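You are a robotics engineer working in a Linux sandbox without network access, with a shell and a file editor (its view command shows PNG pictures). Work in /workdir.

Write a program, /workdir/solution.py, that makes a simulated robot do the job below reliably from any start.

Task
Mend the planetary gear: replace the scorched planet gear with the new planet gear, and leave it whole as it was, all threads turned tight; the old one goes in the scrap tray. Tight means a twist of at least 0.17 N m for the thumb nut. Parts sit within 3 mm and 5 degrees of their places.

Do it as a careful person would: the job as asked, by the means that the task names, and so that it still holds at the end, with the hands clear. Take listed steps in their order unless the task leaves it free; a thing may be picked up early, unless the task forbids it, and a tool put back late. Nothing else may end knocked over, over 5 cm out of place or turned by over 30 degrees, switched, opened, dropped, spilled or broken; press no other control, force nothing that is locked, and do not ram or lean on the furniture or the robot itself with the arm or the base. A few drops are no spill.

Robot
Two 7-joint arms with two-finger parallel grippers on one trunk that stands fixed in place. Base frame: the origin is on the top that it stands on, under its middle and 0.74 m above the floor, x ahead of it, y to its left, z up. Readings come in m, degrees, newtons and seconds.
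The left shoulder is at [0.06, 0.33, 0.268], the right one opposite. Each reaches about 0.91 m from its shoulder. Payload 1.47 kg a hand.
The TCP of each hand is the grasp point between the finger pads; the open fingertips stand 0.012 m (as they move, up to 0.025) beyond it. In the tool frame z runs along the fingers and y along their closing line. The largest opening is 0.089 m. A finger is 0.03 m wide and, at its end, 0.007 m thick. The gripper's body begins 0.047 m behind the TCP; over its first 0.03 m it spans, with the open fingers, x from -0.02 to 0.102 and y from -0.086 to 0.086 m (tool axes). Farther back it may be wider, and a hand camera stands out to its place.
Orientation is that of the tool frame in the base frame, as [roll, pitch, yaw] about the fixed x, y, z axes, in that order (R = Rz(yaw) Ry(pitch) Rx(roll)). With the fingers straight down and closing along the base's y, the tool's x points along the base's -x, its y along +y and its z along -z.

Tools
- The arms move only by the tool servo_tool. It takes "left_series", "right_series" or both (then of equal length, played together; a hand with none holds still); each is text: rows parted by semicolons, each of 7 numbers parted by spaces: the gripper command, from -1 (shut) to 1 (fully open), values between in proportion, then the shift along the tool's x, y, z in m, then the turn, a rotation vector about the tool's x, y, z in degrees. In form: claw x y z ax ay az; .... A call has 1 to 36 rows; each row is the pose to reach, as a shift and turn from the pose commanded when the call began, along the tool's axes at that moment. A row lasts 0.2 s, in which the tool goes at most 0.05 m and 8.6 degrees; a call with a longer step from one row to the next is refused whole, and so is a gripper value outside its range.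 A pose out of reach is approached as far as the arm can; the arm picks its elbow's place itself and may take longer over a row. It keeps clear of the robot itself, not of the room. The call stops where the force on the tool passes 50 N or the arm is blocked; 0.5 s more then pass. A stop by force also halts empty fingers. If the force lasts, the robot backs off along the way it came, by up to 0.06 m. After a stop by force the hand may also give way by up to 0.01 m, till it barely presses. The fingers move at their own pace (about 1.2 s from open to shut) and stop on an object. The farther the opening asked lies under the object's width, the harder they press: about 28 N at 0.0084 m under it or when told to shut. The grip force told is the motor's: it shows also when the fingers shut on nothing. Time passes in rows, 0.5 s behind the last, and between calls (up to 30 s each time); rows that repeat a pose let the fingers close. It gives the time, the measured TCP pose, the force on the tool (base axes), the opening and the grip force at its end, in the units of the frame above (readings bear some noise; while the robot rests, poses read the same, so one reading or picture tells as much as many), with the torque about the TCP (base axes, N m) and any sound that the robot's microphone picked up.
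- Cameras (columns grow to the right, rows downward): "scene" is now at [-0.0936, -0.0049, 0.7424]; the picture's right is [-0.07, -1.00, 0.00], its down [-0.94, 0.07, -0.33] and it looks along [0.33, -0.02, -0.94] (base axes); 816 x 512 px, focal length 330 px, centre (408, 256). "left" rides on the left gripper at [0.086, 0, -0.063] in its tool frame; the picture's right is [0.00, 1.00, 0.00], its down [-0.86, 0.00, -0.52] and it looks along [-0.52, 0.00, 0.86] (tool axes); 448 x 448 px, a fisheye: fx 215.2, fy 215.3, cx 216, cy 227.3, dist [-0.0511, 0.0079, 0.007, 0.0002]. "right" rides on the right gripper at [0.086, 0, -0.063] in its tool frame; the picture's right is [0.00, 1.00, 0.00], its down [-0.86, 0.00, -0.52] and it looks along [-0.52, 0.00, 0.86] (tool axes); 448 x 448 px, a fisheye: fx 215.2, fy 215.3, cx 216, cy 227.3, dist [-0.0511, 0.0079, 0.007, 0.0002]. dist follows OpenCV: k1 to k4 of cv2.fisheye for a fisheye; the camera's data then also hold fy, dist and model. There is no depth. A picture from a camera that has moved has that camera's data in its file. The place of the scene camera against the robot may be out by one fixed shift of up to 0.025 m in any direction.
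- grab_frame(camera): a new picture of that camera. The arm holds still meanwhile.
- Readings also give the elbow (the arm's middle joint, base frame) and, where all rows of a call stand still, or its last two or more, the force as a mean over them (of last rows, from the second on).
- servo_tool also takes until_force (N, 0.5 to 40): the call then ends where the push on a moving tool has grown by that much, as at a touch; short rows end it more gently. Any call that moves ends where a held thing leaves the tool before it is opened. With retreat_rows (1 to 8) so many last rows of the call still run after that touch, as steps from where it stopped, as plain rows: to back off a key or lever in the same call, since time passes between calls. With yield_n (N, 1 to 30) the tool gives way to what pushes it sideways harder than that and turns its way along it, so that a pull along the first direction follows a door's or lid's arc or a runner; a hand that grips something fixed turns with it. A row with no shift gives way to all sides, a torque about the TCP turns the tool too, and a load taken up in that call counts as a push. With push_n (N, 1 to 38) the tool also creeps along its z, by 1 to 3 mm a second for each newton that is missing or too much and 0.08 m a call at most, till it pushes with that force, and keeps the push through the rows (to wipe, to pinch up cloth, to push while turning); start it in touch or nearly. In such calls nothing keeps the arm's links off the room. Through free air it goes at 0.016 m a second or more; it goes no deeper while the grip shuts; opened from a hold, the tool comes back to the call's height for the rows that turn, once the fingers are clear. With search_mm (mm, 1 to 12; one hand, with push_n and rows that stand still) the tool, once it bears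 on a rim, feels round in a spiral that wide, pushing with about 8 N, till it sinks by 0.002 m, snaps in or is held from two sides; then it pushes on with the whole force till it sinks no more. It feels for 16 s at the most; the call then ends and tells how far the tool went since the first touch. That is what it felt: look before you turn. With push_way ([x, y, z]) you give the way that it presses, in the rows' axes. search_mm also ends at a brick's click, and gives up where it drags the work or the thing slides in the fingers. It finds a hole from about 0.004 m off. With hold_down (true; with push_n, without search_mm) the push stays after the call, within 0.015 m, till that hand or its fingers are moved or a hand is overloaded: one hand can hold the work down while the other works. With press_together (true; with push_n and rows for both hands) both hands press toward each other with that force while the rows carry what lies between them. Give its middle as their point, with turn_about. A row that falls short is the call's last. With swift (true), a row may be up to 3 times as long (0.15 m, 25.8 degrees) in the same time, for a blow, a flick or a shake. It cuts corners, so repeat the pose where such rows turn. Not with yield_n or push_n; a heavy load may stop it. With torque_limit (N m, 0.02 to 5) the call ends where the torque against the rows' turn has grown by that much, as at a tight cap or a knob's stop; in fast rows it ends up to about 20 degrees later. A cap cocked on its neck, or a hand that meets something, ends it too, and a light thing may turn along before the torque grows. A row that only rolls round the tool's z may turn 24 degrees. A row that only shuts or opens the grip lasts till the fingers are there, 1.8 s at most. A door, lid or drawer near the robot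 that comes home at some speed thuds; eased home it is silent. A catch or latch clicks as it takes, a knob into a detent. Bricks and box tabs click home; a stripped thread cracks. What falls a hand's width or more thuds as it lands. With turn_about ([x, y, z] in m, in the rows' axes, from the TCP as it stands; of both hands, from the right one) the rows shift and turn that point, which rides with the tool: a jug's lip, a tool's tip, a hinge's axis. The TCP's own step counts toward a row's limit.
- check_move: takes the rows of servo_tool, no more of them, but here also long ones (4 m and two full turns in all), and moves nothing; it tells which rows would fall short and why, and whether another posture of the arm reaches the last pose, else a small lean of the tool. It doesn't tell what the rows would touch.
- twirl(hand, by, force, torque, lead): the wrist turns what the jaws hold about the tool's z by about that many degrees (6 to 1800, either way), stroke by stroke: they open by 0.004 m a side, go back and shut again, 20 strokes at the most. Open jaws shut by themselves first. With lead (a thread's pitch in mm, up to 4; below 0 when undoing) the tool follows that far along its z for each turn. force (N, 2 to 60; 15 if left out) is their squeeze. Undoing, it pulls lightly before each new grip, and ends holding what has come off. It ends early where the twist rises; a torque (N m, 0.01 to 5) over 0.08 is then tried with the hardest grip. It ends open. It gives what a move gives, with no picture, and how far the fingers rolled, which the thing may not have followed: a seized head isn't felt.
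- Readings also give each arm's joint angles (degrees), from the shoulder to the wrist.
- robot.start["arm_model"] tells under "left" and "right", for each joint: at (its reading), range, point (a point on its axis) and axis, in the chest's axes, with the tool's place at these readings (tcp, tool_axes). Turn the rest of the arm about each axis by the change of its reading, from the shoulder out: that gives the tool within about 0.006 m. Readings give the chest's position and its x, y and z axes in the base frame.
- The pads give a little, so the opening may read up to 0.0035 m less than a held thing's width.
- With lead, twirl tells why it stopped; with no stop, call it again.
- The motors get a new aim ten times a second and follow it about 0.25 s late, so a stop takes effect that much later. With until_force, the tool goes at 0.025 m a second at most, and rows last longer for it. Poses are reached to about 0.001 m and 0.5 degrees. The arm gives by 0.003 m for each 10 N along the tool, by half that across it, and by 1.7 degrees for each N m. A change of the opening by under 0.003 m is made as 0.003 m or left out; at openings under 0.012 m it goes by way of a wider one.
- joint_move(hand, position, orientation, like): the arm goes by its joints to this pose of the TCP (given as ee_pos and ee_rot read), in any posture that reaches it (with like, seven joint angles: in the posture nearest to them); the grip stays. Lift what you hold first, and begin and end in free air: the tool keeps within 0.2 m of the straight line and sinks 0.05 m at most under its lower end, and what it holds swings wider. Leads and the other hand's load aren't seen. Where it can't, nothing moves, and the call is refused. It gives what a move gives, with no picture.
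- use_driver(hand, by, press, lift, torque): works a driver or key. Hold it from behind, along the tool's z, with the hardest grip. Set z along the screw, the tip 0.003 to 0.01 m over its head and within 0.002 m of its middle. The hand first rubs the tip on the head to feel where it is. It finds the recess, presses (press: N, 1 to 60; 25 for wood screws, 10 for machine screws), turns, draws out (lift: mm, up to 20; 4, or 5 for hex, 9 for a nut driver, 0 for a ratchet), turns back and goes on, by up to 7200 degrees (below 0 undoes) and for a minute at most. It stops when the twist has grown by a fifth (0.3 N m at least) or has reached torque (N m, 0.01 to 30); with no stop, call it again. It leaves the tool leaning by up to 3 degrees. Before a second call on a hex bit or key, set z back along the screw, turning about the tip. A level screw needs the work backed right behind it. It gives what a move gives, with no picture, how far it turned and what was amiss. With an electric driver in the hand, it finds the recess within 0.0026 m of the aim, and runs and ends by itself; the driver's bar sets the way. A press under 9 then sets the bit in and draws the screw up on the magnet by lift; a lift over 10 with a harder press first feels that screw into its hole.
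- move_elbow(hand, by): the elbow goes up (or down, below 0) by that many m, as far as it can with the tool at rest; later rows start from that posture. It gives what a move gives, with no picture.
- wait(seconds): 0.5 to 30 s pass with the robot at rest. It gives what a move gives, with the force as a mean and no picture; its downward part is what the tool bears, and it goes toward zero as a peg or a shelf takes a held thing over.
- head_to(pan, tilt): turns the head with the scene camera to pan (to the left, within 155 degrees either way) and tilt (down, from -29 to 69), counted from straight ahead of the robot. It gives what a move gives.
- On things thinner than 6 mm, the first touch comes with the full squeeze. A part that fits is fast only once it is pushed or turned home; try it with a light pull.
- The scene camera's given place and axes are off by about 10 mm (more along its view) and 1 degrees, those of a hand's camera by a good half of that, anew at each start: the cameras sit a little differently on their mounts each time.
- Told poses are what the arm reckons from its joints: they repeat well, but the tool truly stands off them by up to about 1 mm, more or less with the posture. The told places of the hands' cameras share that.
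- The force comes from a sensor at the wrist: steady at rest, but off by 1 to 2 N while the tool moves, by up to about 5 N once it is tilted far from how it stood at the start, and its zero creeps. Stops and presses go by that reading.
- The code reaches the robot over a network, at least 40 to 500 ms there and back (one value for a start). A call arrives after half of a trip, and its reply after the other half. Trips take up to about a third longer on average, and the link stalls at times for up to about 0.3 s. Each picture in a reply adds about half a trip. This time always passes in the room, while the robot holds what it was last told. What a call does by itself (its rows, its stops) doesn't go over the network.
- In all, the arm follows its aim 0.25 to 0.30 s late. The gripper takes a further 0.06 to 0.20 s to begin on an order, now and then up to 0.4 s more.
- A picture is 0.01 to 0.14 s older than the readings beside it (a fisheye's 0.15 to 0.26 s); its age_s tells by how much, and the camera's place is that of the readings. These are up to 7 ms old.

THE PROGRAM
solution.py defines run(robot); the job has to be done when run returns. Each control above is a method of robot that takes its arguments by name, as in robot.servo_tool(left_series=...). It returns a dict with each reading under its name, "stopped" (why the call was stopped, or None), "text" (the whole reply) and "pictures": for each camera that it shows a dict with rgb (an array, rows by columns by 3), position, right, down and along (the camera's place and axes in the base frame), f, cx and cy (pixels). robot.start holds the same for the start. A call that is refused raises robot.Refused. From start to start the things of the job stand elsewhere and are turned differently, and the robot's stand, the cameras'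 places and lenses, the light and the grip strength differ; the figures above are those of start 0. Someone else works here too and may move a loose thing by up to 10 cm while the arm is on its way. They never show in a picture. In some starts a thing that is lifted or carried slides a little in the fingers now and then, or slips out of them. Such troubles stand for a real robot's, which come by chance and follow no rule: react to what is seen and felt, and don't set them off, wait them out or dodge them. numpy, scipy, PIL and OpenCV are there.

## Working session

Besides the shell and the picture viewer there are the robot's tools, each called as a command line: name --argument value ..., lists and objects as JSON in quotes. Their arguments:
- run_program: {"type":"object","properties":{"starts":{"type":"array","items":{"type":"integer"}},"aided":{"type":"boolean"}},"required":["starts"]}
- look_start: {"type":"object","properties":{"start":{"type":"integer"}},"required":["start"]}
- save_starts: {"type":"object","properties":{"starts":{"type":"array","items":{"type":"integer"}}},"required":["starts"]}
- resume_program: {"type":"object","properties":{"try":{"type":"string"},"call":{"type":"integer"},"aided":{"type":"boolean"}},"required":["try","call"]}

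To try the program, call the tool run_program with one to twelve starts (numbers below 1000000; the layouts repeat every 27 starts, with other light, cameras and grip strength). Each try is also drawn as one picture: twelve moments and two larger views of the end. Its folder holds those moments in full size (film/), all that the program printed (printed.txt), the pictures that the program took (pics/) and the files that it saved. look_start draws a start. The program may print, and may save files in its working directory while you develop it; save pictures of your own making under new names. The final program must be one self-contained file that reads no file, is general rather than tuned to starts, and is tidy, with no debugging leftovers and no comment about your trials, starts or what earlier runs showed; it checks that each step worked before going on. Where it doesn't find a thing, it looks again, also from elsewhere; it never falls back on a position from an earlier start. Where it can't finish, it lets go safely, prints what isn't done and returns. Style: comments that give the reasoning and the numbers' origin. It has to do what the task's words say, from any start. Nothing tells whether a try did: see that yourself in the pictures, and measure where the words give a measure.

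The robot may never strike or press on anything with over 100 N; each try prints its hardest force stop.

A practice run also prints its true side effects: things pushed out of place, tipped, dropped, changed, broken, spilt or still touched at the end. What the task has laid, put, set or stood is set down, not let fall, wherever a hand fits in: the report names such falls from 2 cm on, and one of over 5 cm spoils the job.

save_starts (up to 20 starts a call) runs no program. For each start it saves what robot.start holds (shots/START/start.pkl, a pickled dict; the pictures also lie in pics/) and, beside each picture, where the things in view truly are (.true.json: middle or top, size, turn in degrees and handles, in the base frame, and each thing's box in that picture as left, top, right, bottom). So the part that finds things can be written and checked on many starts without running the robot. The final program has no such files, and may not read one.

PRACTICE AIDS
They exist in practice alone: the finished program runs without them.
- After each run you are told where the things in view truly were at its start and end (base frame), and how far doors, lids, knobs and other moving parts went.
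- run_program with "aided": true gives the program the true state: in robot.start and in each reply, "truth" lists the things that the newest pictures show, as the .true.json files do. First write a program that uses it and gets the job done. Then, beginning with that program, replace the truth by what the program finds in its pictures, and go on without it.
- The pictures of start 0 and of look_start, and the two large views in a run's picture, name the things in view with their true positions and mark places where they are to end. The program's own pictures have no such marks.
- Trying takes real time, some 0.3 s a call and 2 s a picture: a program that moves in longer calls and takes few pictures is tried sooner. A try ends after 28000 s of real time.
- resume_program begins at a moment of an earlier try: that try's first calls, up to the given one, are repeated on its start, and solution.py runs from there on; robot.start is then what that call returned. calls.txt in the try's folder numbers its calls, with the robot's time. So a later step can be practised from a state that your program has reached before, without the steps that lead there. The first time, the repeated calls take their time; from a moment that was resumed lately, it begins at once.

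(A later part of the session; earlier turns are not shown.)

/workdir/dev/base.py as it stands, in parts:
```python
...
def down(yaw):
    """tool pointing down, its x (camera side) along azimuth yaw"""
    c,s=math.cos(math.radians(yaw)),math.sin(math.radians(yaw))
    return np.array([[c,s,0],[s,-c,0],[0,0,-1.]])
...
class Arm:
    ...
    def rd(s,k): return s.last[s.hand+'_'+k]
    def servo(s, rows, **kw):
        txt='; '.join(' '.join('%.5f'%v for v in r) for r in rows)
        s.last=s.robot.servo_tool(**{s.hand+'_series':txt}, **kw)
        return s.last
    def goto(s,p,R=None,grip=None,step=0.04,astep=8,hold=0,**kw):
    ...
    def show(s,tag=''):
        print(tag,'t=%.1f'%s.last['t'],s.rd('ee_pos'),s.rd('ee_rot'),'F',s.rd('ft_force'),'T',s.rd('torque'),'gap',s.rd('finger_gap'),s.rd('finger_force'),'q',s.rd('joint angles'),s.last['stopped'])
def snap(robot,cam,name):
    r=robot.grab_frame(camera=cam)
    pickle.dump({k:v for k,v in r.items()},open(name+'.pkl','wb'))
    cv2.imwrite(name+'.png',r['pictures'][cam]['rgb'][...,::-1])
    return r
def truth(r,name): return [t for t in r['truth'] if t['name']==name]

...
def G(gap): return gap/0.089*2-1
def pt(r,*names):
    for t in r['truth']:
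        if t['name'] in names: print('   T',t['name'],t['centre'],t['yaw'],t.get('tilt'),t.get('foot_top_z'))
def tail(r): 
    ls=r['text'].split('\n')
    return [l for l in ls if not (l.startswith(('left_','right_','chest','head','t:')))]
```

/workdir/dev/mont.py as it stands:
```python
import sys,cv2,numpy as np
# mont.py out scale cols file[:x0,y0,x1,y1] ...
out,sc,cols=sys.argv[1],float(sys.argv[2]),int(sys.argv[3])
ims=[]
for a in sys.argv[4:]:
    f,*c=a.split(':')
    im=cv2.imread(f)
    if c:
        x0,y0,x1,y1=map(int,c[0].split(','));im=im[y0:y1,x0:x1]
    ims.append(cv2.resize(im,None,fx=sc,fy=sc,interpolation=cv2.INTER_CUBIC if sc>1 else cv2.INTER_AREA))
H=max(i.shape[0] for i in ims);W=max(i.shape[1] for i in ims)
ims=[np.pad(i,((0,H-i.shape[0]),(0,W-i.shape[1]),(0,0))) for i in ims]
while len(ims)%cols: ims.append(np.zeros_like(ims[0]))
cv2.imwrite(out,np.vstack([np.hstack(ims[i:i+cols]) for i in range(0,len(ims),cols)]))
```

run_program --starts '[19]' --aided true

```text
start 19: the program ran to its end; ended at 221 s after 33 calls; force stops 0; side effects: none; picture: runs/006_start19/film.png
truly, at the start (base frame, m): ring gear middle [0.155, 0.035, 0.022], turned 0.0 degrees; planet gear middle [0.2, 0.035, 0.026], turned 10.0 degrees; planet gear middle [0.133, 0.074, 0.026], turned 130.0 degrees; planet gear middle [0.221, -0.125, 0.012], turned -88.0 degrees; sun gear middle [0.155, 0.035, 0.045], turned 0.0 degrees; planet carrier middle [0.166, 0.035, 0.049], turned -90.0 degrees; thumb nut middle [0.2, 0.035, 0.056], turned -90.0 degrees; thumb nut middle [0.133, 0.074, 0.056], turned -90.0 degrees; thumb nut middle [0.132, -0.004, 0.056], turned -90.0 degrees; hand wheel middle [0.155, 0.035, 0.078], turned 0.0 degrees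; scorched planet gear middle [0.132, -0.004, 0.026], turned -110.0 degrees; scrap top [0.04, -0.17, 0.004], turned -65.0 degrees; leaflet middle [0.454, 0.001, 0.133], turned -104.0 degrees
truly, at the end (base frame, m): ring gear middle [0.155, 0.035, 0.022], turned 0.0 degrees; planet gear middle [0.2, 0.035, 0.026], turned 10.0 degrees; planet gear middle [0.133, 0.074, 0.026], turned 130.0 degrees; planet gear middle [0.221, -0.125, 0.012], turned -88.0 degrees; sun gear middle [0.155, 0.035, 0.045], turned 0.0 degrees; planet carrier middle [0.166, 0.035, 0.049], turned -90.0 degrees; thumb nut middle [0.2, 0.035, 0.062], turned -92.0 degrees; thumb nut middle [0.133, 0.074, 0.056], turned -90.0 degrees; thumb nut middle [0.132, -0.004, 0.056], turned -90.0 degrees; hand wheel middle [0.239, 0.201, 0.014], turned 0.0 degrees; scorched planet gear middle [0.132, -0.004, 0.026], turned -110.0 degrees; scrap top [0.04, -0.17, 0.004], turned -65.0 degrees; leaflet middle [0.454, 0.001, 0.133], turned -104.0 degrees; scrap tray middle [0.04, -0.17, 0.012], turned -65.0 degrees
130.0, -290.0]", "stopped in row 7 (right hand): the force on the tool changed by as much as was asked; the commanded pose now lies on the row's line, as far along as the tool got"]
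 t=33.3 [0.1553, 0.0353, 0.0961] [179.9, 0.1, -0.1] F [0.0, 0.2, 0.3] T [-0.03, 0.0, 0.0] gap 0.0543 0.0 q [66.6, -4.6, 8.8, 146.3, 1.2, 38.4, 74.5] None
 t=35.4 [0.1553, 0.0352, 0.0963] [179.9, 0.1, -0.1] F [-0.1, 0.1, 0.6] T [-0.02, -0.02, 0.01] gap 0.0389 27.4 q [66.6, -4.6, 8.8, 146.3, 1.2, 38.4, 74.5] None
 t=36.9 [0.1554, 0.0354, 0.1461] [179.9, 0.1, -0.1] F [0.1, -0.1, -0.3] T [0.01, 0.01, 0.0] gap 0.0389 27.8 q [66.3, -11.0, 9.0, 143.0, 2.4, 48.0, 73.6] None
set t=41.7 [0.2395, 0.2004, 0.0324] [179.9, 0.1, -0.1] F [0.1, 0.2, 0.6] T [0.01, 0.01, 0.0] gap 0.0389 26.8 q [67.6, 32.5, 4.0, 106.6, -3.2, 41.1, 73.5] stopped in row 6 (right hand): the force on the tool changed by as much as was asked; the commanded pose now lies on the row's line, as far along as the tool got
 t=43.1 [0.2395, 0.2004, 0.0323] [179.9, 0.1, -0.1] F [0.1, 0.1, 0.2] T [-0.01, 0.0, 0.0] gap 0.0552 0.1 q [67.6, 32.5, 4.0, 106.6, -3.2, 41.1, 73.5] None
   T hand wheel [0.239, 0.201, 0.014] 0.0 0 [0.0, 0.027]
 t=47.3 [0.1996, 0.0353, 0.0779] [-180.0, 0.0, 0.4] F [0.1, 0.2, 0.1] T [-0.03, 0.01, 0.0] gap 0.0353 0.0 q [63.0, 0.5, 6.0, 144.5, 0.0, 35.0, 68.6] None
twirl t=100.1 [0.2003, 0.0348, 0.0798] [-179.8, 0.2, 179.8] F [0.1, 0.2, -0.2] T [-0.02, 0.02, 0.01] gap 0.0347 0.1 q [44.9, 0.2, 24.2, 144.4, -0.6, 35.6, -110.3] None
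['fingers rolled: -720.0', 'strokes: 5']
   T thumb nut [0.2, 0.035, 0.058] -91.0 0 [0.047, 0.069]
   T thumb nut [0.133, 0.074, 0.056] -90.0 0 [0.045, 0.067]
   T thumb nut [0.132, -0.004, 0.056] -90.0 0 [0.045, 0.067]
twirl t=159.8 [0.2006, 0.0343, 0.0818] [179.3, 0.5, 179.8] F [-0.2, 0.2, -0.3] T [-0.04, -0.03, 0.01] gap 0.0347 0.0 q [38.4, -0.7, 30.7, 145.2, 0.1, 34.6, -110.9] None
['fingers rolled: -720.0', 'strokes: 5']
   T thumb nut [0.2, 0.035, 0.06] -91.0 0 [0.049, 0.071]
   T thumb nut [0.133, 0.074, 0.056] -90.0 0 [0.045, 0.067]
   T thumb nut [0.132, -0.004, 0.056] -90.0 0 [0.045, 0.067]
twirl t=220.9 [0.1998, 0.0341, 0.0833] [178.9, -0.1, 180.0] F [-0.2, 0.2, -0.3] T [-0.04, -0.03, 0.0] gap 0.0347 0.0 q [37.8, -1.2, 31.1, 145.4, 1.9, 34.7, -112.7] None
['fingers rolled: -720.0', 'strokes: 5']
   T thumb nut [0.2, 0.035, 0.062] -92.0 0 [0.051, 0.073]
   T thumb nut [0.133, 0.074, 0.056] -90.0 0 [0.045, 0.067]
   T thumb nut [0.132, -0.004, 0.056] -90.0 0 [0.045, 0.067]
```

```bash
cd /workdir; cat $(ls -d runs/* | tail -1)/printed.txt
```

```text
touch t=14.2 [0.2, 0.2001, 0.0121] [-179.9, -0.1, 0.0] F [-0.1, 0.0, 0.6] T [-0.04, 0.0, 0.0] gap 0.0888 0.1 q [70.9, 33.1, 4.5, 109.9, -4.2, 37.1, 78.1] stopped in row 14 (right hand): the force on the tool changed by as much as was asked; the commanded pose now lies on the row's line, as far along as the tool got
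["right joints allow a turn about the tool's z of: [130.0, -290.0]", "stopped in row 14 (right hand): the force on the tool changed by as much as was asked; the commanded pose now lies on the row's line, as far along as the tool got"]
touch t=18.1 [0.2002, 0.1997, 0.0213] [179.9, 0.3, 0.0] F [-0.1, 0.2, 0.5] T [-0.01, -0.02, 0.01] gap 0.0599 0.1 q [70.5, 32.0, 4.9, 109.8, -3.8, 38.5, 77.7] stopped in row 9 (right hand): the force on the tool changed by as much as was asked; the commanded pose now lies on the row's line, as far along as the tool got
["right joints allow a turn about the tool's z of: [130.0, -290.0]", "stopped in row 9 (right hand): the force on the tool changed by as much as was asked; the commanded pose now lies on the row's line, as far along as the tool got"]
touch t=21.8 [0.2001, 0.2004, 0.0242] [179.9, -0.2, 0.0] F [0.1, -0.4, 0.7] T [0.0, 0.03, 0.02] gap 0.04 0.1 q [70.8, 31.7, 4.7, 109.7, -4.3, 38.8, 78.2] stopped in row 8 (right hand): the force on the tool changed by as much as was asked; the commanded pose now lies on the row's line, as far along as the tool got
["right joints allow a turn about the tool's z of: [130.0, -290.0]", "stopped in row 8 (right hand): the force on the tool changed by as much as was asked; the commanded pose now lies on the row's line, as far along as the tool got"]
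touch t=25.2 [0.1996, 0.1999, 0.0253] [179.9, -0.2, 0.0] F [0.0, -0.1, 0.5] T [0.01, -0.02, 0.0] gap 0.0227 0.0 q [70.8, 31.5, 4.8, 109.8, -4.3, 38.8, 78.2] stopped in row 7 (right hand): the force on the tool changed by as much as was asked; the commanded pose now lies on the row's line, as far along as the tool got
["right joints allow a turn about the tool's z of: [130.0, -290.0]", "stopped in row 7 (right hand): the force on the tool changed by as much as was asked; the commanded pose now lies on the row's line, as far along as the tool got"]
touch t=28.8 [0.1998, 0.1996, 0.0244] [-179.6, 0.3, 0.0] F [0.0, 0.2, 0.3] T [-0.02, -0.01, 0.01] gap 0.0 23.2 q [70.2, 31.4, 5.2, 110.3, -3.7, 38.1, 77.6] stopped in row 7 (right hand): the force on the tool changed by as much as was asked; the commanded pose now lies on the row's line, as far along as the tool got
["right joints allow a turn about the tool's z of: [130.0, -290.0]", "stopped in row 7 (right hand): the force on the tool changed by as much as was asked; the commanded pose now lies on the row's line, as far along as the tool got"]
 t=33.3 [0.1553, 0.0353, 0.0961] [179.9, 0.1, -0.1] F [0.0, 0.2, 0.3] T [-0.03, 0.0, 0.0] gap 0.0543 0.0 q [66.6, -4.6, 8.8, 146.3, 1.2, 38.4, 74.5] None
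 t=35.4 [0.1553, 0.0352, 0.0963] [179.9, 0.1, -0.1] F [-0.1, 0.1, 0.6] T [-0.02, -0.02, 0.01] gap 0.0389 27.4 q [66.6, -4.6, 8.8, 146.3, 1.2, 38.4, 74.5] None
 t=36.9 [0.1554, 0.0354, 0.1461] [179.9, 0.1, -0.1] F [0.1, -0.1, -0.3] T [0.01, 0.01, 0.0] gap 0.0389 27.8 q [66.3, -11.0, 9.0, 143.0, 2.4, 48.0, 73.6] None
set t=41.7 [0.2395, 0.2004, 0.0324] [179.9, 0.1, -0.1] F [0.1, 0.2, 0.6] T [0.01, 0.01, 0.0] gap 0.0389 26.8 q [67.6, 32.5, 4.0, 106.6, -3.2, 41.1, 73.5] stopped in row 6 (right hand): the force on the tool changed by as much as was asked; the commanded pose now lies on the row's line, as far along as the tool got
 t=43.1 [0.2395, 0.2004, 0.0323] [179.9, 0.1, -0.1] F [0.1, 0.1, 0.2] T [-0.01, 0.0, 0.0] gap 0.0552 0.1 q [67.6, 32.5, 4.0, 106.6, -3.2, 41.1, 73.5] None
   T hand wheel [0.239, 0.201, 0.014] 0.0 0 [0.0, 0.027]
 t=47.3 [0.1996, 0.0353, 0.0779] [-180.0, 0.0, 0.4] F [0.1, 0.2, 0.1] T [-0.03, 0.01, 0.0] gap 0.0353 0.0 q [63.0, 0.5, 6.0, 144.5, 0.0, 35.0, 68.6] None
twirl t=100.1 [0.2003, 0.0348, 0.0798] [-179.8, 0.2, 179.8] F [0.1, 0.2, -0.2] T [-0.02, 0.02, 0.01] gap 0.0347 0.1 q [44.9, 0.2, 24.2, 144.4, -0.6, 35.6, -110.3] None
['fingers rolled: -720.0', 'strokes: 5']
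   T thumb nut [0.2, 0.035, 0.058] -91.0 0 [0.047, 0.069]
   T thumb nut [0.133, 0.074, 0.056] -90.0 0 [0.045, 0.067]
   T thumb nut [0.132, -0.004, 0.056] -90.0 0 [0.045, 0.067]
twirl t=159.8 [0.2006, 0.0343, 0.0818] [179.3, 0.5, 179.8] F [-0.2, 0.2, -0.3] T [-0.04, -0.03, 0.01] gap 0.0347 0.0 q [38.4, -0.7, 30.7, 145.2, 0.1, 34.6, -110.9] None
['fingers rolled: -720.0', 'strokes: 5']
   T thumb nut [0.2, 0.035, 0.06] -91.0 0 [0.049, 0.071]
   T thumb nut [0.133, 0.074, 0.056] -90.0 0 [0.045, 0.067]
   T thumb nut [0.132, -0.004, 0.056] -90.0 0 [0.045, 0.067]
twirl t=220.9 [0.1998, 0.0341, 0.0833] [178.9, -0.1, 180.0] F [-0.2, 0.2, -0.3] T [-0.04, -0.03, 0.0] gap 0.0347 0.0 q [37.8, -1.2, 31.1, 145.4, 1.9, 34.7, -112.7] None
['fingers rolled: -720.0', 'strokes: 5']
   T thumb nut [0.2, 0.035, 0.062] -92.0 0 [0.051, 0.073]
   T thumb nut [0.133, 0.074, 0.056] -90.0 0 [0.045, 0.067]
   T thumb nut [0.132, -0.004, 0.056] -90.0 0 [0.045, 0.067]
```

```bash
cd /workdir; tail -8 runs/006_start19/calls.txt | cut -c1-150; cat dev/base.py > solution.py; cat >> solution.py <<'E'
import time
def run(robot):
    s=robot.start
    c=np.array([0.155,0.035,0])
    L=Arm(robot,'left'); A=Arm(robot,'right')
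    A.grip=G(0.035)
    n=c+[0.045,0,0]
    A.goto([n[0],n[1],0.084],down(90))
    A.goto([n[0],n[1],0.084],down(-60))
    for k in range(4):
        A.goto([n[0],n[1],0.084],down(-60),hold=2); A.show('settle')
    z=0.084
    for k in range(12):
        t0=time.time()
        A.servo([[-1,0,0,0,0,0,0]]+[[-1,0,0,0,0,0,-24*i] for i in range(1,6)]+[[-1,0,0,0,0,0,-120]]); A.show('turned')
        A.servo([[-1,0,0,-0.002,0,0,0]]*3); A.show('  pull')
        if A.rd('ft_force')[2]>-1.5:
            break
        A.servo([[-1,0,0,0.002-0.00033,0,0,0],[G(0.033),0,0,0.002-0.00033,0,0,0]]+[[G(0.033),0,0,0.002-0.00033,0,0,24*i] for i in range(1,6)]); A.show('  back')
        print(time.time()-t0)
    r=snap(robot,'right','b0'); pt(r,'thumb nut')
    A.grip=-1
    A.goto(A.p+[0,0,0.015],step=0.003); A.show()
    r=snap(robot,'right','b1'); pt(r,'thumb nut')
    A.goto(A.p+[0.0,-0.03,0.0],step=0.01); A.show()
    r=snap(robot,'right','b2'); pt(r,'thumb nut')
E
```

```text
26 47.3 s servo_tool
27 47.3 s grab_frame
28 100.1 s twirl
29 100.2 s grab_frame
30 159.8 s twirl
31 159.8 s grab_frame
32 220.9 s twirl
33 220.9 s grab_frame
```

resume_program --try "006_start19" --call 33 --aided true

```text
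start 19: the program ran to its end; ended at 240 s after 13 calls; force stops 0; side effects: pg nut0 is still touched; picture: runs/007_start19/film.png
truly, at the start (base frame, m): ring gear middle [0.155, 0.035, 0.022], turned 0.0 degrees; planet gear middle [0.2, 0.035, 0.026], turned 10.0 degrees; planet gear middle [0.133, 0.074, 0.026], turned 130.0 degrees; planet gear middle [0.221, -0.125, 0.012], turned -88.0 degrees; sun gear middle [0.155, 0.035, 0.045], turned 0.0 degrees; planet carrier middle [0.166, 0.035, 0.049], turned -90.0 degrees; thumb nut middle [0.2, 0.035, 0.056], turned -90.0 degrees; thumb nut middle [0.133, 0.074, 0.056], turned -90.0 degrees; thumb nut middle [0.132, -0.004, 0.056], turned -90.0 degrees; hand wheel middle [0.155, 0.035, 0.078], turned 0.0 degrees; scorched planet gear middle [0.132, -0.004, 0.026], turned -110.0 degrees; scrap top [0.04, -0.17, 0.004], turned -65.0 degrees; leaflet middle [0.454, 0.001, 0.133], turned -104.0 degrees
truly, at the end (base frame, m): ring gear middle [0.155, 0.035, 0.022], turned 0.0 degrees; planet gear middle [0.2, 0.035, 0.026], turned 10.0 degrees; planet gear middle [0.133, 0.074, 0.026], turned 130.0 degrees; planet gear middle [0.221, -0.125, 0.012], turned -88.0 degrees; sun gear middle [0.155, 0.035, 0.045], turned 0.0 degrees; planet carrier middle [0.166, 0.035, 0.049], turned -90.0 degrees; thumb nut middle [0.2, 0.005, 0.079], turned 28.0 degrees; thumb nut middle [0.133, 0.074, 0.056], turned -90.0 degrees; thumb nut middle [0.132, -0.004, 0.056], turned -90.0 degrees; hand wheel middle [0.239, 0.201, 0.014], turned 0.0 degrees; scorched planet gear middle [0.132, -0.004, 0.026], turned -110.0 degrees; scrap top [0.04, -0.17, 0.004], turned -65.0 degrees; leaflet middle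 [0.454, 0.001, 0.133], turned -104.0 degrees; scrap tray middle [0.04, -0.17, 0.012], turned -65.0 degrees
settle t=229.5 [0.1998, 0.0352, 0.0845] [-180.0, 0.0, -60.1] F [-0.1, 0.0, -0.3] T [0.01, -0.01, 0.0] gap 0.0347 0.0 q [35.5, -0.7, 33.6, 144.2, 0.7, 36.3, 128.6] None
settle t=230.7 [0.1996, 0.0342, 0.0835] [179.9, 0.0, -60.1] F [0.2, 0.1, -0.5] T [-0.02, 0.03, 0.0] gap 0.0347 0.0 q [35.5, -0.7, 33.6, 144.5, 0.7, 36.1, 128.5] None
settle t=231.8 [0.1998, 0.0353, 0.0847] [-180.0, 0.1, -59.6] F [-0.1, 0.1, -0.5] T [-0.02, -0.02, -0.01] gap 0.0347 0.0 q [35.5, -0.6, 33.6, 144.2, 0.7, 36.3, 128.1] None
settle t=233.0 [0.2009, 0.0354, 0.0839] [180.0, 0.1, -60.1] F [-0.1, 0.2, -0.4] T [-0.03, -0.01, 0.0] gap 0.0347 0.1 q [35.4, -0.4, 33.5, 144.2, 0.5, 36.1, 128.6] None
turned t=235.6 [0.2001, 0.0348, 0.0836] [179.9, 0.2, 59.7] F [-0.3, 0.0, -0.4] T [-0.03, 0.0, 0.0] gap 0.0227 27.8 q [36.0, -0.4, 33.1, 144.1, 0.1, 36.3, 9.2] None
  pull t=236.8 [0.2002, 0.0347, 0.0854] [179.9, 0.2, 59.7] F [0.0, 0.1, -0.8] T [-0.02, 0.01, 0.0] gap 0.0227 27.6 q [36.0, -0.7, 33.1, 144.1, 0.5, 36.7, 9.0] None
   T thumb nut [0.2, 0.035, 0.064] 28.0 0 [0.053, 0.075]
   T thumb nut [0.133, 0.074, 0.056] -90.0 0 [0.045, 0.067]
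   T thumb nut [0.132, -0.004, 0.056] -90.0 0 [0.045, 0.067]
 t=238.4 [0.1997, 0.0348, 0.1004] [179.9, 0.2, 59.6] F [0.0, 0.1, -0.7] T [-0.02, -0.01, 0.0] gap 0.0227 27.6 q [36.1, -3.3, 33.0, 143.4, 2.6, 39.6, 7.4] None
   T thumb nut [0.2, 0.035, 0.079] 28.0 0 [0.068, 0.09]
   T thumb nut [0.133, 0.074, 0.056] -90.0 0 [0.045, 0.067]
   T thumb nut [0.132, -0.004, 0.056] -90.0 0 [0.045, 0.067]
 t=239.7 [0.2001, 0.0045, 0.1002] [179.9, 0.2, 59.6] F [-0.1, 0.0, -0.7] T [-0.01, -0.01, 0.0] gap 0.0227 28.2 q [36.4, -9.1, 31.4, 148.9, 7.3, 39.3, 2.2] None
   T thumb nut [0.2, 0.005, 0.079] 28.0 0 [0.068, 0.09]
   T thumb nut [0.133, 0.074, 0.056] -90.0 0 [0.045, 0.067]
   T thumb nut [0.132, -0.004, 0.056] -90.0 0 [0.045, 0.067]
```

```bash
cd /workdir; cat $(ls -d runs/* | tail -1)/printed.txt | head -30
```

```text
settle t=229.5 [0.1998, 0.0352, 0.0845] [-180.0, 0.0, -60.1] F [-0.1, 0.0, -0.3] T [0.01, -0.01, 0.0] gap 0.0347 0.0 q [35.5, -0.7, 33.6, 144.2, 0.7, 36.3, 128.6] None
settle t=230.7 [0.1996, 0.0342, 0.0835] [179.9, 0.0, -60.1] F [0.2, 0.1, -0.5] T [-0.02, 0.03, 0.0] gap 0.0347 0.0 q [35.5, -0.7, 33.6, 144.5, 0.7, 36.1, 128.5] None
settle t=231.8 [0.1998, 0.0353, 0.0847] [-180.0, 0.1, -59.6] F [-0.1, 0.1, -0.5] T [-0.02, -0.02, -0.01] gap 0.0347 0.0 q [35.5, -0.6, 33.6, 144.2, 0.7, 36.3, 128.1] None
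settle t=233.0 [0.2009, 0.0354, 0.0839] [180.0, 0.1, -60.1] F [-0.1, 0.2, -0.4] T [-0.03, -0.01, 0.0] gap 0.0347 0.1 q [35.4, -0.4, 33.5, 144.2, 0.5, 36.1, 128.6] None
turned t=235.6 [0.2001, 0.0348, 0.0836] [179.9, 0.2, 59.7] F [-0.3, 0.0, -0.4] T [-0.03, 0.0, 0.0] gap 0.0227 27.8 q [36.0, -0.4, 33.1, 144.1, 0.1, 36.3, 9.2] None
  pull t=236.8 [0.2002, 0.0347, 0.0854] [179.9, 0.2, 59.7] F [0.0, 0.1, -0.8] T [-0.02, 0.01, 0.0] gap 0.0227 27.6 q [36.0, -0.7, 33.1, 144.1, 0.5, 36.7, 9.0] None
   T thumb nut [0.2, 0.035, 0.064] 28.0 0 [0.053, 0.075]
   T thumb nut [0.133, 0.074, 0.056] -90.0 0 [0.045, 0.067]
   T thumb nut [0.132, -0.004, 0.056] -90.0 0 [0.045, 0.067]
 t=238.4 [0.1997, 0.0348, 0.1004] [179.9, 0.2, 59.6] F [0.0, 0.1, -0.7] T [-0.02, -0.01, 0.0] gap 0.0227 27.6 q [36.1, -3.3, 33.0, 143.4, 2.6, 39.6, 7.4] None
   T thumb nut [0.2, 0.035, 0.079] 28.0 0 [0.068, 0.09]
   T thumb nut [0.133, 0.074, 0.056] -90.0 0 [0.045, 0.067]
   T thumb nut [0.132, -0.004, 0.056] -90.0 0 [0.045, 0.067]
 t=239.7 [0.2001, 0.0045, 0.1002] [179.9, 0.2, 59.6] F [-0.1, 0.0, -0.7] T [-0.01, -0.01, 0.0] gap 0.0227 28.2 q [36.4, -9.1, 31.4, 148.9, 7.3, 39.3, 2.2] None
   T thumb nut [0.2, 0.005, 0.079] 28.0 0 [0.068, 0.09]
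   T thumb nut [0.133, 0.074, 0.056] -90.0 0 [0.045, 0.067]
   T thumb nut [0.132, -0.004, 0.056] -90.0 0 [0.045, 0.067]
```

```bash
cd /workdir; d=runs/007_start19; python3 dev/mont.py pics/a.png 2.2 3 $d/b0.png:115,150,315,350 $d/b1.png:115,150,315,350 $d/b2.png:115,150,315,350; cat $d/calls.txt | tail -15
```

```text
32 220.9 s twirl
33 220.9 s grab_frame
34 224.0 s servo_tool
35 228.3 s servo_tool
36 229.5 s servo_tool
37 230.7 s servo_tool
38 231.8 s servo_tool
39 233.0 s servo_tool
40 235.6 s servo_tool
41 236.8 s servo_tool
42 236.8 s grab_frame
43 238.4 s servo_tool
44 238.5 s grab_frame
45 239.7 s servo_tool
46 239.7 s grab_frame
```

View /workdir/pics/a.png

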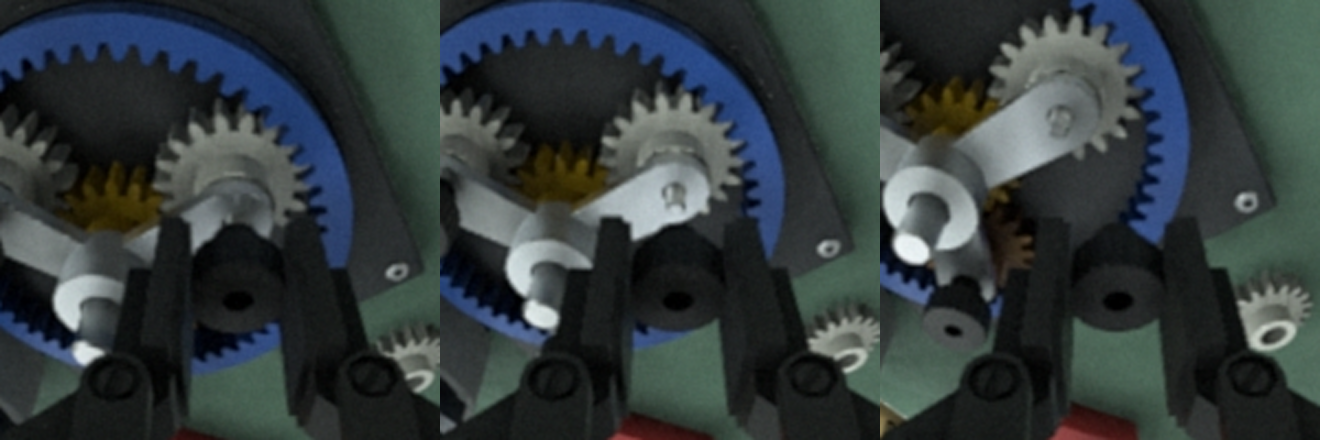

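```bash
cd /workdir; cat dev/base.py > solution.py; cat >> solution.py <<'E'
import time
def run(robot):
    s=robot.start
    c=np.array([0.155,0.035,0])
    A=Arm(robot,'right'); A.grip=-1
    n=c+[0.045,0,0]
    R=down(60)
    for off in ([0,0],[0.001,0],[0.002,0],[0.003,0],[0.005,0],[0.0012,0]):
        A.goto([n[0]+off[0],n[1]+off[1],0.09],R)
        A.goto(A.p-[0,0,0.015],step=0.001,until_force=4); A.show('touch %s'%off)
    t0=time.time()
    go=G(0.031)
    for k in range(22):
        r=A.servo([[-1,0,0,0,0,0,0]]+[[-1,0,0,0,0,0,24*i] for i in range(1,6)]+[[-1,0,0,0,0,0,120]],torque_limit=0.1); A.show('turned')
        if k<3:
            r=snap(robot,'right','b%d'%k); pt(r,'thumb nut')
        if A.last['stopped']: break
        A.servo([[go,0,0,0,0,0,0]]+[[go,0,0,0,0,0,-24*i] for i in range(1,6)]+[[go,0,0,0.00033,0,0,-120]])
    print(tail(A.last))
    A.last=robot.wait(seconds=0.5); A.show('wait')
    for k in range(10):
        A.servo([[-1,0,0,0,0,0,2]]*3); A.show('more'); print(tail(A.last)[1:])
    r=snap(robot,'right','c'); pt(r,'thumb nut')
E
```

```text
(no output)
```

resume_program --try "007_start19" --call 46 --aided true

```text
start 19: the program ran to its end; ended at 355 s after 62 calls; force stops 0; side effects: pg nut0 is still touched; picture: runs/008_start19/film.png
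truly, at the start (base frame, m): ring gear middle [0.155, 0.035, 0.022], turned 0.0 degrees; planet gear middle [0.2, 0.035, 0.026], turned 10.0 degrees; planet gear middle [0.133, 0.074, 0.026], turned 130.0 degrees; planet gear middle [0.221, -0.125, 0.012], turned -88.0 degrees; sun gear middle [0.155, 0.035, 0.045], turned 0.0 degrees; planet carrier middle [0.166, 0.035, 0.049], turned -90.0 degrees; thumb nut middle [0.2, 0.035, 0.056], turned -90.0 degrees; thumb nut middle [0.133, 0.074, 0.056], turned -90.0 degrees; thumb nut middle [0.132, -0.004, 0.056], turned -90.0 degrees; hand wheel middle [0.155, 0.035, 0.078], turned 0.0 degrees; scorched planet gear middle [0.132, -0.004, 0.026], turned -110.0 degrees; scrap top [0.04, -0.17, 0.004], turned -65.0 degrees; leaflet middle [0.454, 0.001, 0.133], turned -104.0 degrees
truly, at the end (base frame, m): ring gear middle [0.155, 0.035, 0.022], turned 0.0 degrees; planet gear middle [0.2, 0.035, 0.026], turned 10.0 degrees; planet gear middle [0.133, 0.074, 0.026], turned 130.0 degrees; planet gear middle [0.221, -0.125, 0.012], turned -88.0 degrees; sun gear middle [0.155, 0.035, 0.045], turned 0.0 degrees; planet carrier middle [0.166, 0.035, 0.049], turned -90.0 degrees; thumb nut middle [0.2, 0.035, 0.056], turned 4.0 degrees; thumb nut middle [0.133, 0.074, 0.056], turned -90.0 degrees; thumb nut middle [0.132, -0.004, 0.056], turned -90.0 degrees; hand wheel middle [0.239, 0.201, 0.014], turned 0.0 degrees; scorched planet gear middle [0.132, -0.004, 0.026], turned -110.0 degrees; scrap top [0.04, -0.17, 0.004], turned -65.0 degrees; leaflet middle [0.454, 0.001, 0.133], turned -104.0 degrees; scrap tray middle [0.04, -0.17, 0.012], turned -65.0 degrees
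turned t=342.0 [0.2005, 0.0339, 0.0775] [-180.0, 0.0, -57.9] F [0.1, -0.1, -0.4] T [-0.06, 0.07, -0.05] gap 0.0227 28.0 q [35.2, 0.5, 33.7, 144.7, -0.4, 35.0, 127.0] stopped in row 7 (right hand): the torque grew by the amount asked; the commanded pose is now the measured one
["right joints allow a turn about the tool's z of: [40.0, -300.0]", 'stopped in row 7 (right hand): the torque grew by the amount asked; the commanded pose is now the measured one']
wait t=343.0 [0.2005, 0.0339, 0.0775] [179.9, 0.1, -57.7] F [0.0, -0.2, 0.0] T [-0.05, 0.0, 0.04] gap 0.0227 28.3 q [35.2, 0.4, 33.7, 144.7, -0.3, 35.0, 126.7] None
more t=344.2 [0.2005, 0.0339, 0.0775] [179.9, 0.1, -59.6] F [0.0, 0.2, -0.4] T [-0.06, 0.01, 0.07] gap 0.0227 28.0 q [35.2, 0.4, 33.7, 144.7, -0.3, 34.9, 128.6] None
[]
more t=345.4 [0.2005, 0.0339, 0.0775] [180.0, 0.1, -61.6] F [-0.2, 0.1, -0.2] T [-0.04, -0.02, 0.08] gap 0.0227 28.5 q [35.2, 0.4, 33.6, 144.7, -0.3, 34.9, 130.7] None
[]
more t=346.5 [0.2004, 0.0339, 0.0775] [180.0, 0.1, -63.7] F [-0.1, 0.2, -0.4] T [-0.06, 0.0, 0.09] gap 0.0227 27.4 q [35.2, 0.4, 33.6, 144.7, -0.3, 34.9, 132.8] None
[]
more t=347.7 [0.2004, 0.0338, 0.0775] [180.0, 0.0, -65.6] F [-0.1, 0.2, -0.2] T [-0.06, 0.01, 0.07] gap 0.0227 27.7 q [35.2, 0.4, 33.6, 144.7, -0.3, 35.0, 134.7] None
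[]
more t=348.9 [0.2004, 0.0338, 0.0775] [179.9, 0.1, -67.6] F [-1.1, -1.6, 1.9] T [-0.02, -0.16, 0.14] gap 0.0227 28.1 q [35.2, 0.4, 33.6, 144.7, -0.2, 35.0, 136.7] None
[]
more t=350.0 [0.2004, 0.0338, 0.0775] [179.9, 0.0, -69.7] F [-1.5, -1.3, 1.7] T [-0.07, -0.16, 0.18] gap 0.0227 28.0 q [35.2, 0.4, 33.6, 144.7, -0.3, 35.0, 138.7] None
[]
more t=351.2 [0.2003, 0.0338, 0.0775] [179.9, 0.0, -71.4] F [0.4, -0.2, -0.1] T [-0.01, 0.0, 0.02] gap 0.0227 28.3 q [35.3, 0.5, 33.6, 144.7, -0.3, 35.0, 140.5] None
[]
more t=352.4 [0.2003, 0.0338, 0.0774] [179.9, 0.0, -73.4] F [0.1, 1.4, -0.5] T [-0.08, 0.13, 0.13] gap 0.0227 28.7 q [35.3, 0.4, 33.6, 144.7, -0.2, 35.0, 142.4] None
[]
more t=353.5 [0.2003, 0.0338, 0.0774] [179.8, 0.0, -75.6] F [-0.3, -0.1, -0.1] T [-0.03, -0.01, 0.12] gap 0.0227 28.0 q [35.3, 0.5, 33.6, 144.7, -0.2, 35.0, 144.6] None
[]
more t=354.7 [0.2002, 0.0338, 0.0774] [179.9, 0.0, -77.4] F [-0.1, -0.5, 0.1] T [0.0, 0.02, 0.14] gap 0.0227 28.1 q [35.3, 0.5, 33.6, 144.7, -0.2, 35.0, 146.4] None
[]
   T thumb nut [0.2, 0.035, 0.056] 4.0 0 [0.045, 0.067]
   T thumb nut [0.133, 0.074, 0.056] -90.0 0 [0.045, 0.067]
   T thumb nut [0.132, -0.004, 0.056] -90.0 0 [0.045, 0.067]
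```

```bash
cd /workdir; cat $(ls -d runs/* | tail -1)/printed.txt | sed 's/q \[.*\] //' | cut -c1-170 | head -50
```

```text
touch [0, 0] t=242.5 [0.2, 0.0358, 0.0858] [-179.9, -0.2, 60.1] F [0.0, -0.2, -0.2] T [-0.04, -0.01, 0.01] gap 0.0227 28.3 stopped in row 7 (right hand): the force on the
touch [0.001, 0] t=245.3 [0.2012, 0.0344, 0.0853] [-179.9, 0.4, 60.1] F [-0.8, 0.1, 0.0] T [-0.02, -0.01, 0.0] gap 0.0227 27.7 stopped in row 7 (right hand): the force on
touch [0.002, 0] t=248.1 [0.2015, 0.0354, 0.0859] [179.9, -0.2, 60.2] F [-0.5, -0.1, 0.0] T [-0.04, -0.02, 0.0] gap 0.0227 28.2 stopped in row 7 (right hand): the force o
touch [0.003, 0] t=250.5 [0.2036, 0.035, 0.0862] [179.9, -0.2, 60.2] F [-0.2, 0.1, -0.1] T [-0.03, -0.02, 0.0] gap 0.0227 27.5 stopped in row 6 (right hand): the force on
touch [0.005, 0] t=253.2 [0.2052, 0.0348, 0.0861] [179.9, -0.2, 59.7] F [-0.2, -0.2, 0.2] T [-0.01, -0.01, 0.01] gap 0.0227 27.7 stopped in row 7 (right hand): the force 
touch [0.0012, 0] t=256.2 [0.2003, 0.0346, 0.083] [-179.6, 0.2, 60.1] F [-2.4, -1.2, 0.7] T [-0.05, -0.02, -0.02] gap 0.0227 27.6 stopped in row 8 (right hand): the force
turned t=258.2 [0.2003, 0.0348, 0.0826] [179.7, 0.1, -60.1] F [-3.0, 0.3, -2.1] T [-0.03, -0.06, 0.0] gap 0.0227 28.1 None
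   T thumb nut [0.2, 0.035, 0.062] -93.0 0 [0.051, 0.073]
   T thumb nut [0.133, 0.074, 0.056] -90.0 0 [0.045, 0.067]
   T thumb nut [0.132, -0.004, 0.056] -90.0 0 [0.045, 0.067]
turned t=263.2 [0.2003, 0.0339, 0.0825] [179.9, 0.1, -60.2] F [-0.2, -2.5, 0.2] T [-0.06, -0.01, 0.0] gap 0.0227 27.3 None
   T thumb nut [0.2, 0.035, 0.061] 147.0 0 [0.05, 0.072]
   T thumb nut [0.133, 0.074, 0.056] -90.0 0 [0.045, 0.067]
   T thumb nut [0.132, -0.004, 0.056] -90.0 0 [0.045, 0.067]
turned t=268.3 [0.2005, 0.034, 0.0821] [179.9, -0.1, -60.3] F [-0.4, -2.1, 0.5] T [-0.08, -0.05, 0.02] gap 0.0227 28.3 None
   T thumb nut [0.2, 0.035, 0.061] 27.0 0 [0.05, 0.072]
   T thumb nut [0.133, 0.074, 0.056] -90.0 0 [0.045, 0.067]
   T thumb nut [0.132, -0.004, 0.056] -90.0 0 [0.045, 0.067]
turned t=273.1 [0.2004, 0.0344, 0.0817] [179.7, 0.2, -60.2] F [-3.0, 0.3, 0.1] T [-0.08, 0.06, 0.0] gap 0.0227 27.8 None
turned t=277.8 [0.2005, 0.034, 0.0815] [179.8, -0.2, -60.3] F [-0.6, -2.5, 0.7] T [-0.05, 0.0, 0.01] gap 0.0227 28.0 None
turned t=282.8 [0.2003, 0.0343, 0.0809] [179.8, 0.0, -60.2] F [-3.4, -0.1, 0.3] T [-0.06, 0.01, 0.01] gap 0.0227 28.2 None
turned t=287.3 [0.2003, 0.0343, 0.0806] [179.8, 0.1, -60.3] F [-3.5, -2.3, 1.3] T [-0.07, -0.07, 0.03] gap 0.0227 27.8 None
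turned t=292.6 [0.2003, 0.0344, 0.0803] [179.7, 0.1, -60.3] F [-2.8, -1.5, 0.6] T [-0.09, 0.0, 0.01] gap 0.0227 27.9 None
turned t=297.8 [0.2002, 0.0343, 0.0799] [179.7, 0.1, -60.3] F [-3.1, -2.3, 1.2] T [-0.1, 0.01, 0.01] gap 0.0227 28.1 None
turned t=303.2 [0.2004, 0.0344, 0.0798] [179.8, 0.1, -60.2] F [-2.7, -1.3, -0.3] T [-0.04, -0.03, 0.0] gap 0.0227 27.7 None
turned t=308.1 [0.2004, 0.0341, 0.08] [179.9, 0.0, -60.3] F [-0.5, -2.3, 0.5] T [-0.04, -0.06, 0.04] gap 0.0227 27.8 None
turned t=313.1 [0.2002, 0.0346, 0.0795] [179.9, 0.2, -59.8] F [-3.1, 1.0, -0.3] T [-0.01, -0.03, 0.03] gap 0.0227 27.6 None
turned t=318.0 [0.2004, 0.034, 0.0791] [180.0, 0.1, -60.4] F [-0.3, -2.1, 0.8] T [-0.06, -0.05, -0.01] gap 0.0227 28.4 None
turned t=322.9 [0.2004, 0.034, 0.079] [-179.9, 0.0, -60.4] F [-0.6, -3.2, 1.6] T [0.01, -0.05, -0.01] gap 0.0227 27.8 None
turned t=327.9 [0.2005, 0.0339, 0.0786] [179.9, 0.0, -60.2] F [-0.7, -2.9, 0.9] T [-0.01, -0.14, 0.03] gap 0.0227 27.9 None
turned t=332.4 [0.2002, 0.0339, 0.0785] [-180.0, 0.0, -60.3] F [0.3, -2.3, 0.6] T [-0.05, 0.01, 0.04] gap 0.0227 28.2 None
turned t=337.1 [0.2003, 0.0338, 0.0775] [179.9, -0.2, -60.1] F [-0.6, -2.1, -0.5] T [0.0, -0.05, 0.03] gap 0.0227 28.3 None
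turned t=342.0 [0.2005, 0.0339, 0.0775] [-180.0, 0.0, -57.9] F [0.1, -0.1, -0.4] T [-0.06, 0.07, -0.05] gap 0.0227 28.0 stopped in row 7 (right hand): the torque grew by 
["right joints allow a turn about the tool's z of: [40.0, -300.0]", 'stopped in row 7 (right hand): the torque grew by the amount asked; the commanded pose is now the mea
wait t=343.0 [0.2005, 0.0339, 0.0775] [179.9, 0.1, -57.7] F [0.0, -0.2, 0.0] T [-0.05, 0.0, 0.04] gap 0.0227 28.3 None
more t=344.2 [0.2005, 0.0339, 0.0775] [179.9, 0.1, -59.6] F [0.0, 0.2, -0.4] T [-0.06, 0.01, 0.07] gap 0.0227 28.0 None
[]
more t=345.4 [0.2005, 0.0339, 0.0775] [180.0, 0.1, -61.6] F [-0.2, 0.1, -0.2] T [-0.04, -0.02, 0.08] gap 0.0227 28.5 None
[]
more t=346.5 [0.2004, 0.0339, 0.0775] [180.0, 0.1, -63.7] F [-0.1, 0.2, -0.4] T [-0.06, 0.0, 0.09] gap 0.0227 27.4 None
[]
more t=347.7 [0.2004, 0.0338, 0.0775] [180.0, 0.0, -65.6] F [-0.1, 0.2, -0.2] T [-0.06, 0.01, 0.07] gap 0.0227 27.7 None
[]
more t=348.9 [0.2004, 0.0338, 0.0775] [179.9, 0.1, -67.6] F [-1.1, -1.6, 1.9] T [-0.02, -0.16, 0.14] gap 0.0227 28.1 None
[]
more t=350.0 [0.2004, 0.0338, 0.0775] [179.9, 0.0, -69.7] F [-1.5, -1.3, 1.7] T [-0.07, -0.16, 0.18] gap 0.0227 28.0 None
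[]
more t=351.2 [0.2003, 0.0338, 0.0775] [179.9, 0.0, -71.4] F [0.4, -0.2, -0.1] T [-0.01, 0.0, 0.02] gap 0.0227 28.3 None
[]
more t=352.4 [0.2003, 0.0338, 0.0774] [179.9, 0.0, -73.4] F [0.1, 1.4, -0.5] T [-0.08, 0.13, 0.13] gap 0.0227 28.7 None
```

```bash
cd /workdir; tail -2 runs/008_start19/calls.txt; cat dev/base.py > solution.py; cat >> solution.py <<'E'
import time
def run(robot):
    s=robot.start
    A=Arm(robot,'right'); A.grip=-1
    go=G(0.031)
    A.servo([[go,0,0,0,0,0,0]]+[[go,0,0,0,0,0,-20*i] for i in range(1,8)]+[[go,0,0,0,0,0,-140]])
    A.servo([[-1,0,0,0,0,0,0]]*2)
    for k in range(14):
        A.servo([[-1,0,0,0,0,0,5]]+[[-1,0,0,0,0,0,10]]*2)
        r=A.last
        T=[A.rd('torque')[2]]
        for j in range(2):
            T.append(robot.wait(seconds=0.5)['right_torque'][2])
        print(k,A.rd('ee_rot')[2],T,A.rd('ft_force'),tail(r)[1:],[t['yaw'] for t in truth(r,'thumb nut')][:1])
    r=snap(robot,'right','c'); pt(r,'thumb nut')
E
```

```text
107 354.7 s servo_tool
108 354.8 s grab_frame
```

resume_program --try "008_start19" --call 108 --aided true

```text
start 19: the program ran to its end; ended at 406 s after 45 calls; force stops 0; side effects: pg nut0 is still touched; picture: runs/009_start19/film.png
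truly, at the start (base frame, m): ring gear middle [0.155, 0.035, 0.022], turned 0.0 degrees; planet gear middle [0.2, 0.035, 0.026], turned 10.0 degrees; planet gear middle [0.133, 0.074, 0.026], turned 130.0 degrees; planet gear middle [0.221, -0.125, 0.012], turned -88.0 degrees; sun gear middle [0.155, 0.035, 0.045], turned 0.0 degrees; planet carrier middle [0.166, 0.035, 0.049], turned -90.0 degrees; thumb nut middle [0.2, 0.035, 0.056], turned -90.0 degrees; thumb nut middle [0.133, 0.074, 0.056], turned -90.0 degrees; thumb nut middle [0.132, -0.004, 0.056], turned -90.0 degrees; hand wheel middle [0.155, 0.035, 0.078], turned 0.0 degrees; scorched planet gear middle [0.132, -0.004, 0.026], turned -110.0 degrees; scrap top [0.04, -0.17, 0.004], turned -65.0 degrees; leaflet middle [0.454, 0.001, 0.133], turned -104.0 degrees
truly, at the end (base frame, m): ring gear middle [0.155, 0.035, 0.022], turned 0.0 degrees; planet gear middle [0.2, 0.035, 0.026], turned 10.0 degrees; planet gear middle [0.133, 0.074, 0.026], turned 130.0 degrees; planet gear middle [0.221, -0.125, 0.012], turned -88.0 degrees; sun gear middle [0.155, 0.035, 0.045], turned 0.0 degrees; planet carrier middle [0.166, 0.035, 0.049], turned -90.0 degrees; thumb nut middle [0.2, 0.035, 0.056], turned -15.0 degrees; thumb nut middle [0.133, 0.074, 0.056], turned -90.0 degrees; thumb nut middle [0.132, -0.004, 0.056], turned -90.0 degrees; hand wheel middle [0.239, 0.201, 0.014], turned 0.0 degrees; scorched planet gear middle [0.132, -0.004, 0.026], turned -110.0 degrees; scrap top [0.04, -0.17, 0.004], turned -65.0 degrees; leaflet middle [0.454, 0.001, 0.133], turned -104.0 degrees; scrap tray middle [0.04, -0.17, 0.012], turned -65.0 degrees
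0 52.7 [0.16, 0.14, 0.08] [-2.9, 1.5, -0.2] [] [4.0]
1 42.9 [0.24, 0.09, 0.16] [-3.8, -0.4, 0.3] [] [-1.0]
2 32.9 [0.25, 0.27, 0.04] [-2.3, 2.3, -0.5] [] [-9.0]
3 22.8 [0.23, 0.14, 0.19] [-4.4, 1.7, -0.3] [] [-13.0]
4 12.6 [0.2, 0.08, -0.02] [-3.4, 4.4, -0.4] [] [-13.0]
5 2.9 [0.17, 0.13, -0.01] [-2.4, 3.6, -0.2] [] [-13.0]
6 -7.4 [0.32, 0.12, 0.05] [-0.2, 4.5, -0.4] [] [-13.0]
7 -17.1 [0.16, 0.15, 0.02] [-2.5, 4.1, -0.6] [] [-14.0]
8 -27.4 [0.21, 0.04, 0.1] [-0.8, 1.3, -0.5] [] [-14.0]
9 -37.3 [0.28, 0.2, 0.14] [-0.4, 2.3, -0.5] [] [-14.0]
10 -47.7 [0.1, 0.1, 0.07] [3.9, 0.2, -1.4] [] [-14.0]
11 -57.4 [0.12, 0.0, 0.03] [0.8, 3.5, -1.9] [] [-15.0]
12 -67.2 [0.26, 0.17, 0.15] [1.0, -2.1, -0.5] [] [-15.0]
13 -77.3 [0.22, 0.22, 0.02] [0.1, 2.7, -1.7] [] [-15.0]
   T thumb nut [0.2, 0.035, 0.056] -15.0 0 [0.045, 0.067]
   T thumb nut [0.133, 0.074, 0.056] -90.0 0 [0.045, 0.067]
   T thumb nut [0.132, -0.004, 0.056] -90.0 0 [0.045, 0.067]
```

```bash
cd /workdir; cat dev/base.py > solution.py; cat >> solution.py <<'E'
import time
def run(robot):
    s=robot.start
    A=Arm(robot,'right'); A.grip=-1
    go=G(0.031)
    A.servo([[go,0,0,0,0,0,0]]+[[go,0,0,0,0,0,-20*i] for i in range(1,8)]+[[go,0,0,0,0,0,-140]])
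    for tq in (0.2,0.3,0.45):
        A.last=robot.twirl(hand='right',by=60,force=60,torque=tq,lead=1); A.show('twirl'); print(tail(A.last)); print([t['yaw'] for t in truth(A.last,'thumb nut')][:1])
        print({k:v for k,v in A.last.items() if not k.startswith(('left','right','text','truth','pictures'))})
        A.goto(A.p,down(60),grip=go)
E
```

```text
(no output)
```

resume_program --try "008_start19" --call 108 --aided true

```text
start 19: the program ran to its end; ended at 395 s after 7 calls; force stops 0; side effects: none; picture: runs/010_start19/film.png
truly, at the start (base frame, m): ring gear middle [0.155, 0.035, 0.022], turned 0.0 degrees; planet gear middle [0.2, 0.035, 0.026], turned 10.0 degrees; planet gear middle [0.133, 0.074, 0.026], turned 130.0 degrees; planet gear middle [0.221, -0.125, 0.012], turned -88.0 degrees; sun gear middle [0.155, 0.035, 0.045], turned 0.0 degrees; planet carrier middle [0.166, 0.035, 0.049], turned -90.0 degrees; thumb nut middle [0.2, 0.035, 0.056], turned -90.0 degrees; thumb nut middle [0.133, 0.074, 0.056], turned -90.0 degrees; thumb nut middle [0.132, -0.004, 0.056], turned -90.0 degrees; hand wheel middle [0.155, 0.035, 0.078], turned 0.0 degrees; scorched planet gear middle [0.132, -0.004, 0.026], turned -110.0 degrees; scrap top [0.04, -0.17, 0.004], turned -65.0 degrees; leaflet middle [0.454, 0.001, 0.133], turned -104.0 degrees
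truly, at the end (base frame, m): ring gear middle [0.155, 0.035, 0.022], turned 0.0 degrees; planet gear middle [0.2, 0.035, 0.026], turned 10.0 degrees; planet gear middle [0.133, 0.074, 0.026], turned 130.0 degrees; planet gear middle [0.221, -0.125, 0.012], turned -88.0 degrees; sun gear middle [0.155, 0.035, 0.045], turned 0.0 degrees; planet carrier middle [0.166, 0.035, 0.049], turned -90.0 degrees; thumb nut middle [0.2, 0.035, 0.056], turned -9.0 degrees; thumb nut middle [0.133, 0.074, 0.056], turned -90.0 degrees; thumb nut middle [0.132, -0.004, 0.056], turned -90.0 degrees; hand wheel middle [0.239, 0.201, 0.014], turned 0.0 degrees; scorched planet gear middle [0.132, -0.004, 0.026], turned -110.0 degrees; scrap top [0.04, -0.17, 0.004], turned -65.0 degrees; leaflet middle [0.454, 0.001, 0.133], turned -104.0 degrees; scrap tray middle [0.04, -0.17, 0.012], turned -65.0 degrees
twirl t=370.5 [0.2, 0.0346, 0.0764] [180.0, 0.2, 56.4] F [-0.2, 0.1, -0.4] T [-0.03, -0.02, 0.01] gap 0.0344 0.1 q [34.4, 0.8, 34.6, 144.5, -0.8, 35.0, 13.2] the twist at the wrist rose to the torque asked for
['fingers rolled: 1.0', 'strokes: 2', 'stopped: the twist at the wrist rose to the torque asked for']
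[9.0]
{'stopped': 'the twist at the wrist rose to the torque asked for', 't': 370.5, 'chest position': [-0.0, 0.0, 0.2678], 'chest axes': [[1.0, 0.0, 0.0], [0.0, 1.0, 0.0], [0.0, 0.0, 1.0]], 'head pan, tilt': [0.8, 64.1], 'fingers rolled': 1.0, 'strokes': 2}
twirl t=384.9 [0.2002, 0.035, 0.0761] [179.9, 0.1, 44.1] F [0.0, -0.1, -0.4] T [0.0, -0.01, 0.02] gap 0.0339 0.1 q [34.5, 0.9, 34.4, 144.4, -1.0, 35.0, 25.7] the twist at the wrist rose to the torque asked for
['fingers rolled: 1.0', 'strokes: 2', 'stopped: the twist at the wrist rose to the torque asked for']
[-1.0]
{'stopped': 'the twist at the wrist rose to the torque asked for', 't': 384.9, 'chest position': [-0.0, 0.0, 0.2678], 'chest axes': [[1.0, 0.0, 0.0], [0.0, 1.0, 0.0], [0.0, 0.0, 1.0]], 'head pan, tilt': [0.8, 64.1], 'fingers rolled': 1.0, 'strokes': 2}
twirl t=392.9 [0.2002, 0.0347, 0.0761] [179.9, 0.2, -0.2] F [0.0, 0.0, -0.5] T [-0.01, 0.0, 0.01] gap 0.0344 0.1 q [35.1, 0.9, 33.8, 144.5, -0.7, 34.8, 69.6] None
['fingers rolled: 60.0', 'strokes: 1']
[-9.0]
{'stopped': None, 't': 392.9, 'chest position': [-0.0, 0.0, 0.2678], 'chest axes': [[1.0, 0.0, 0.0], [0.0, 1.0, 0.0], [0.0, 0.0, 1.0]], 'head pan, tilt': [0.8, 64.1], 'fingers rolled': 60.0, 'strokes': 1}
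```

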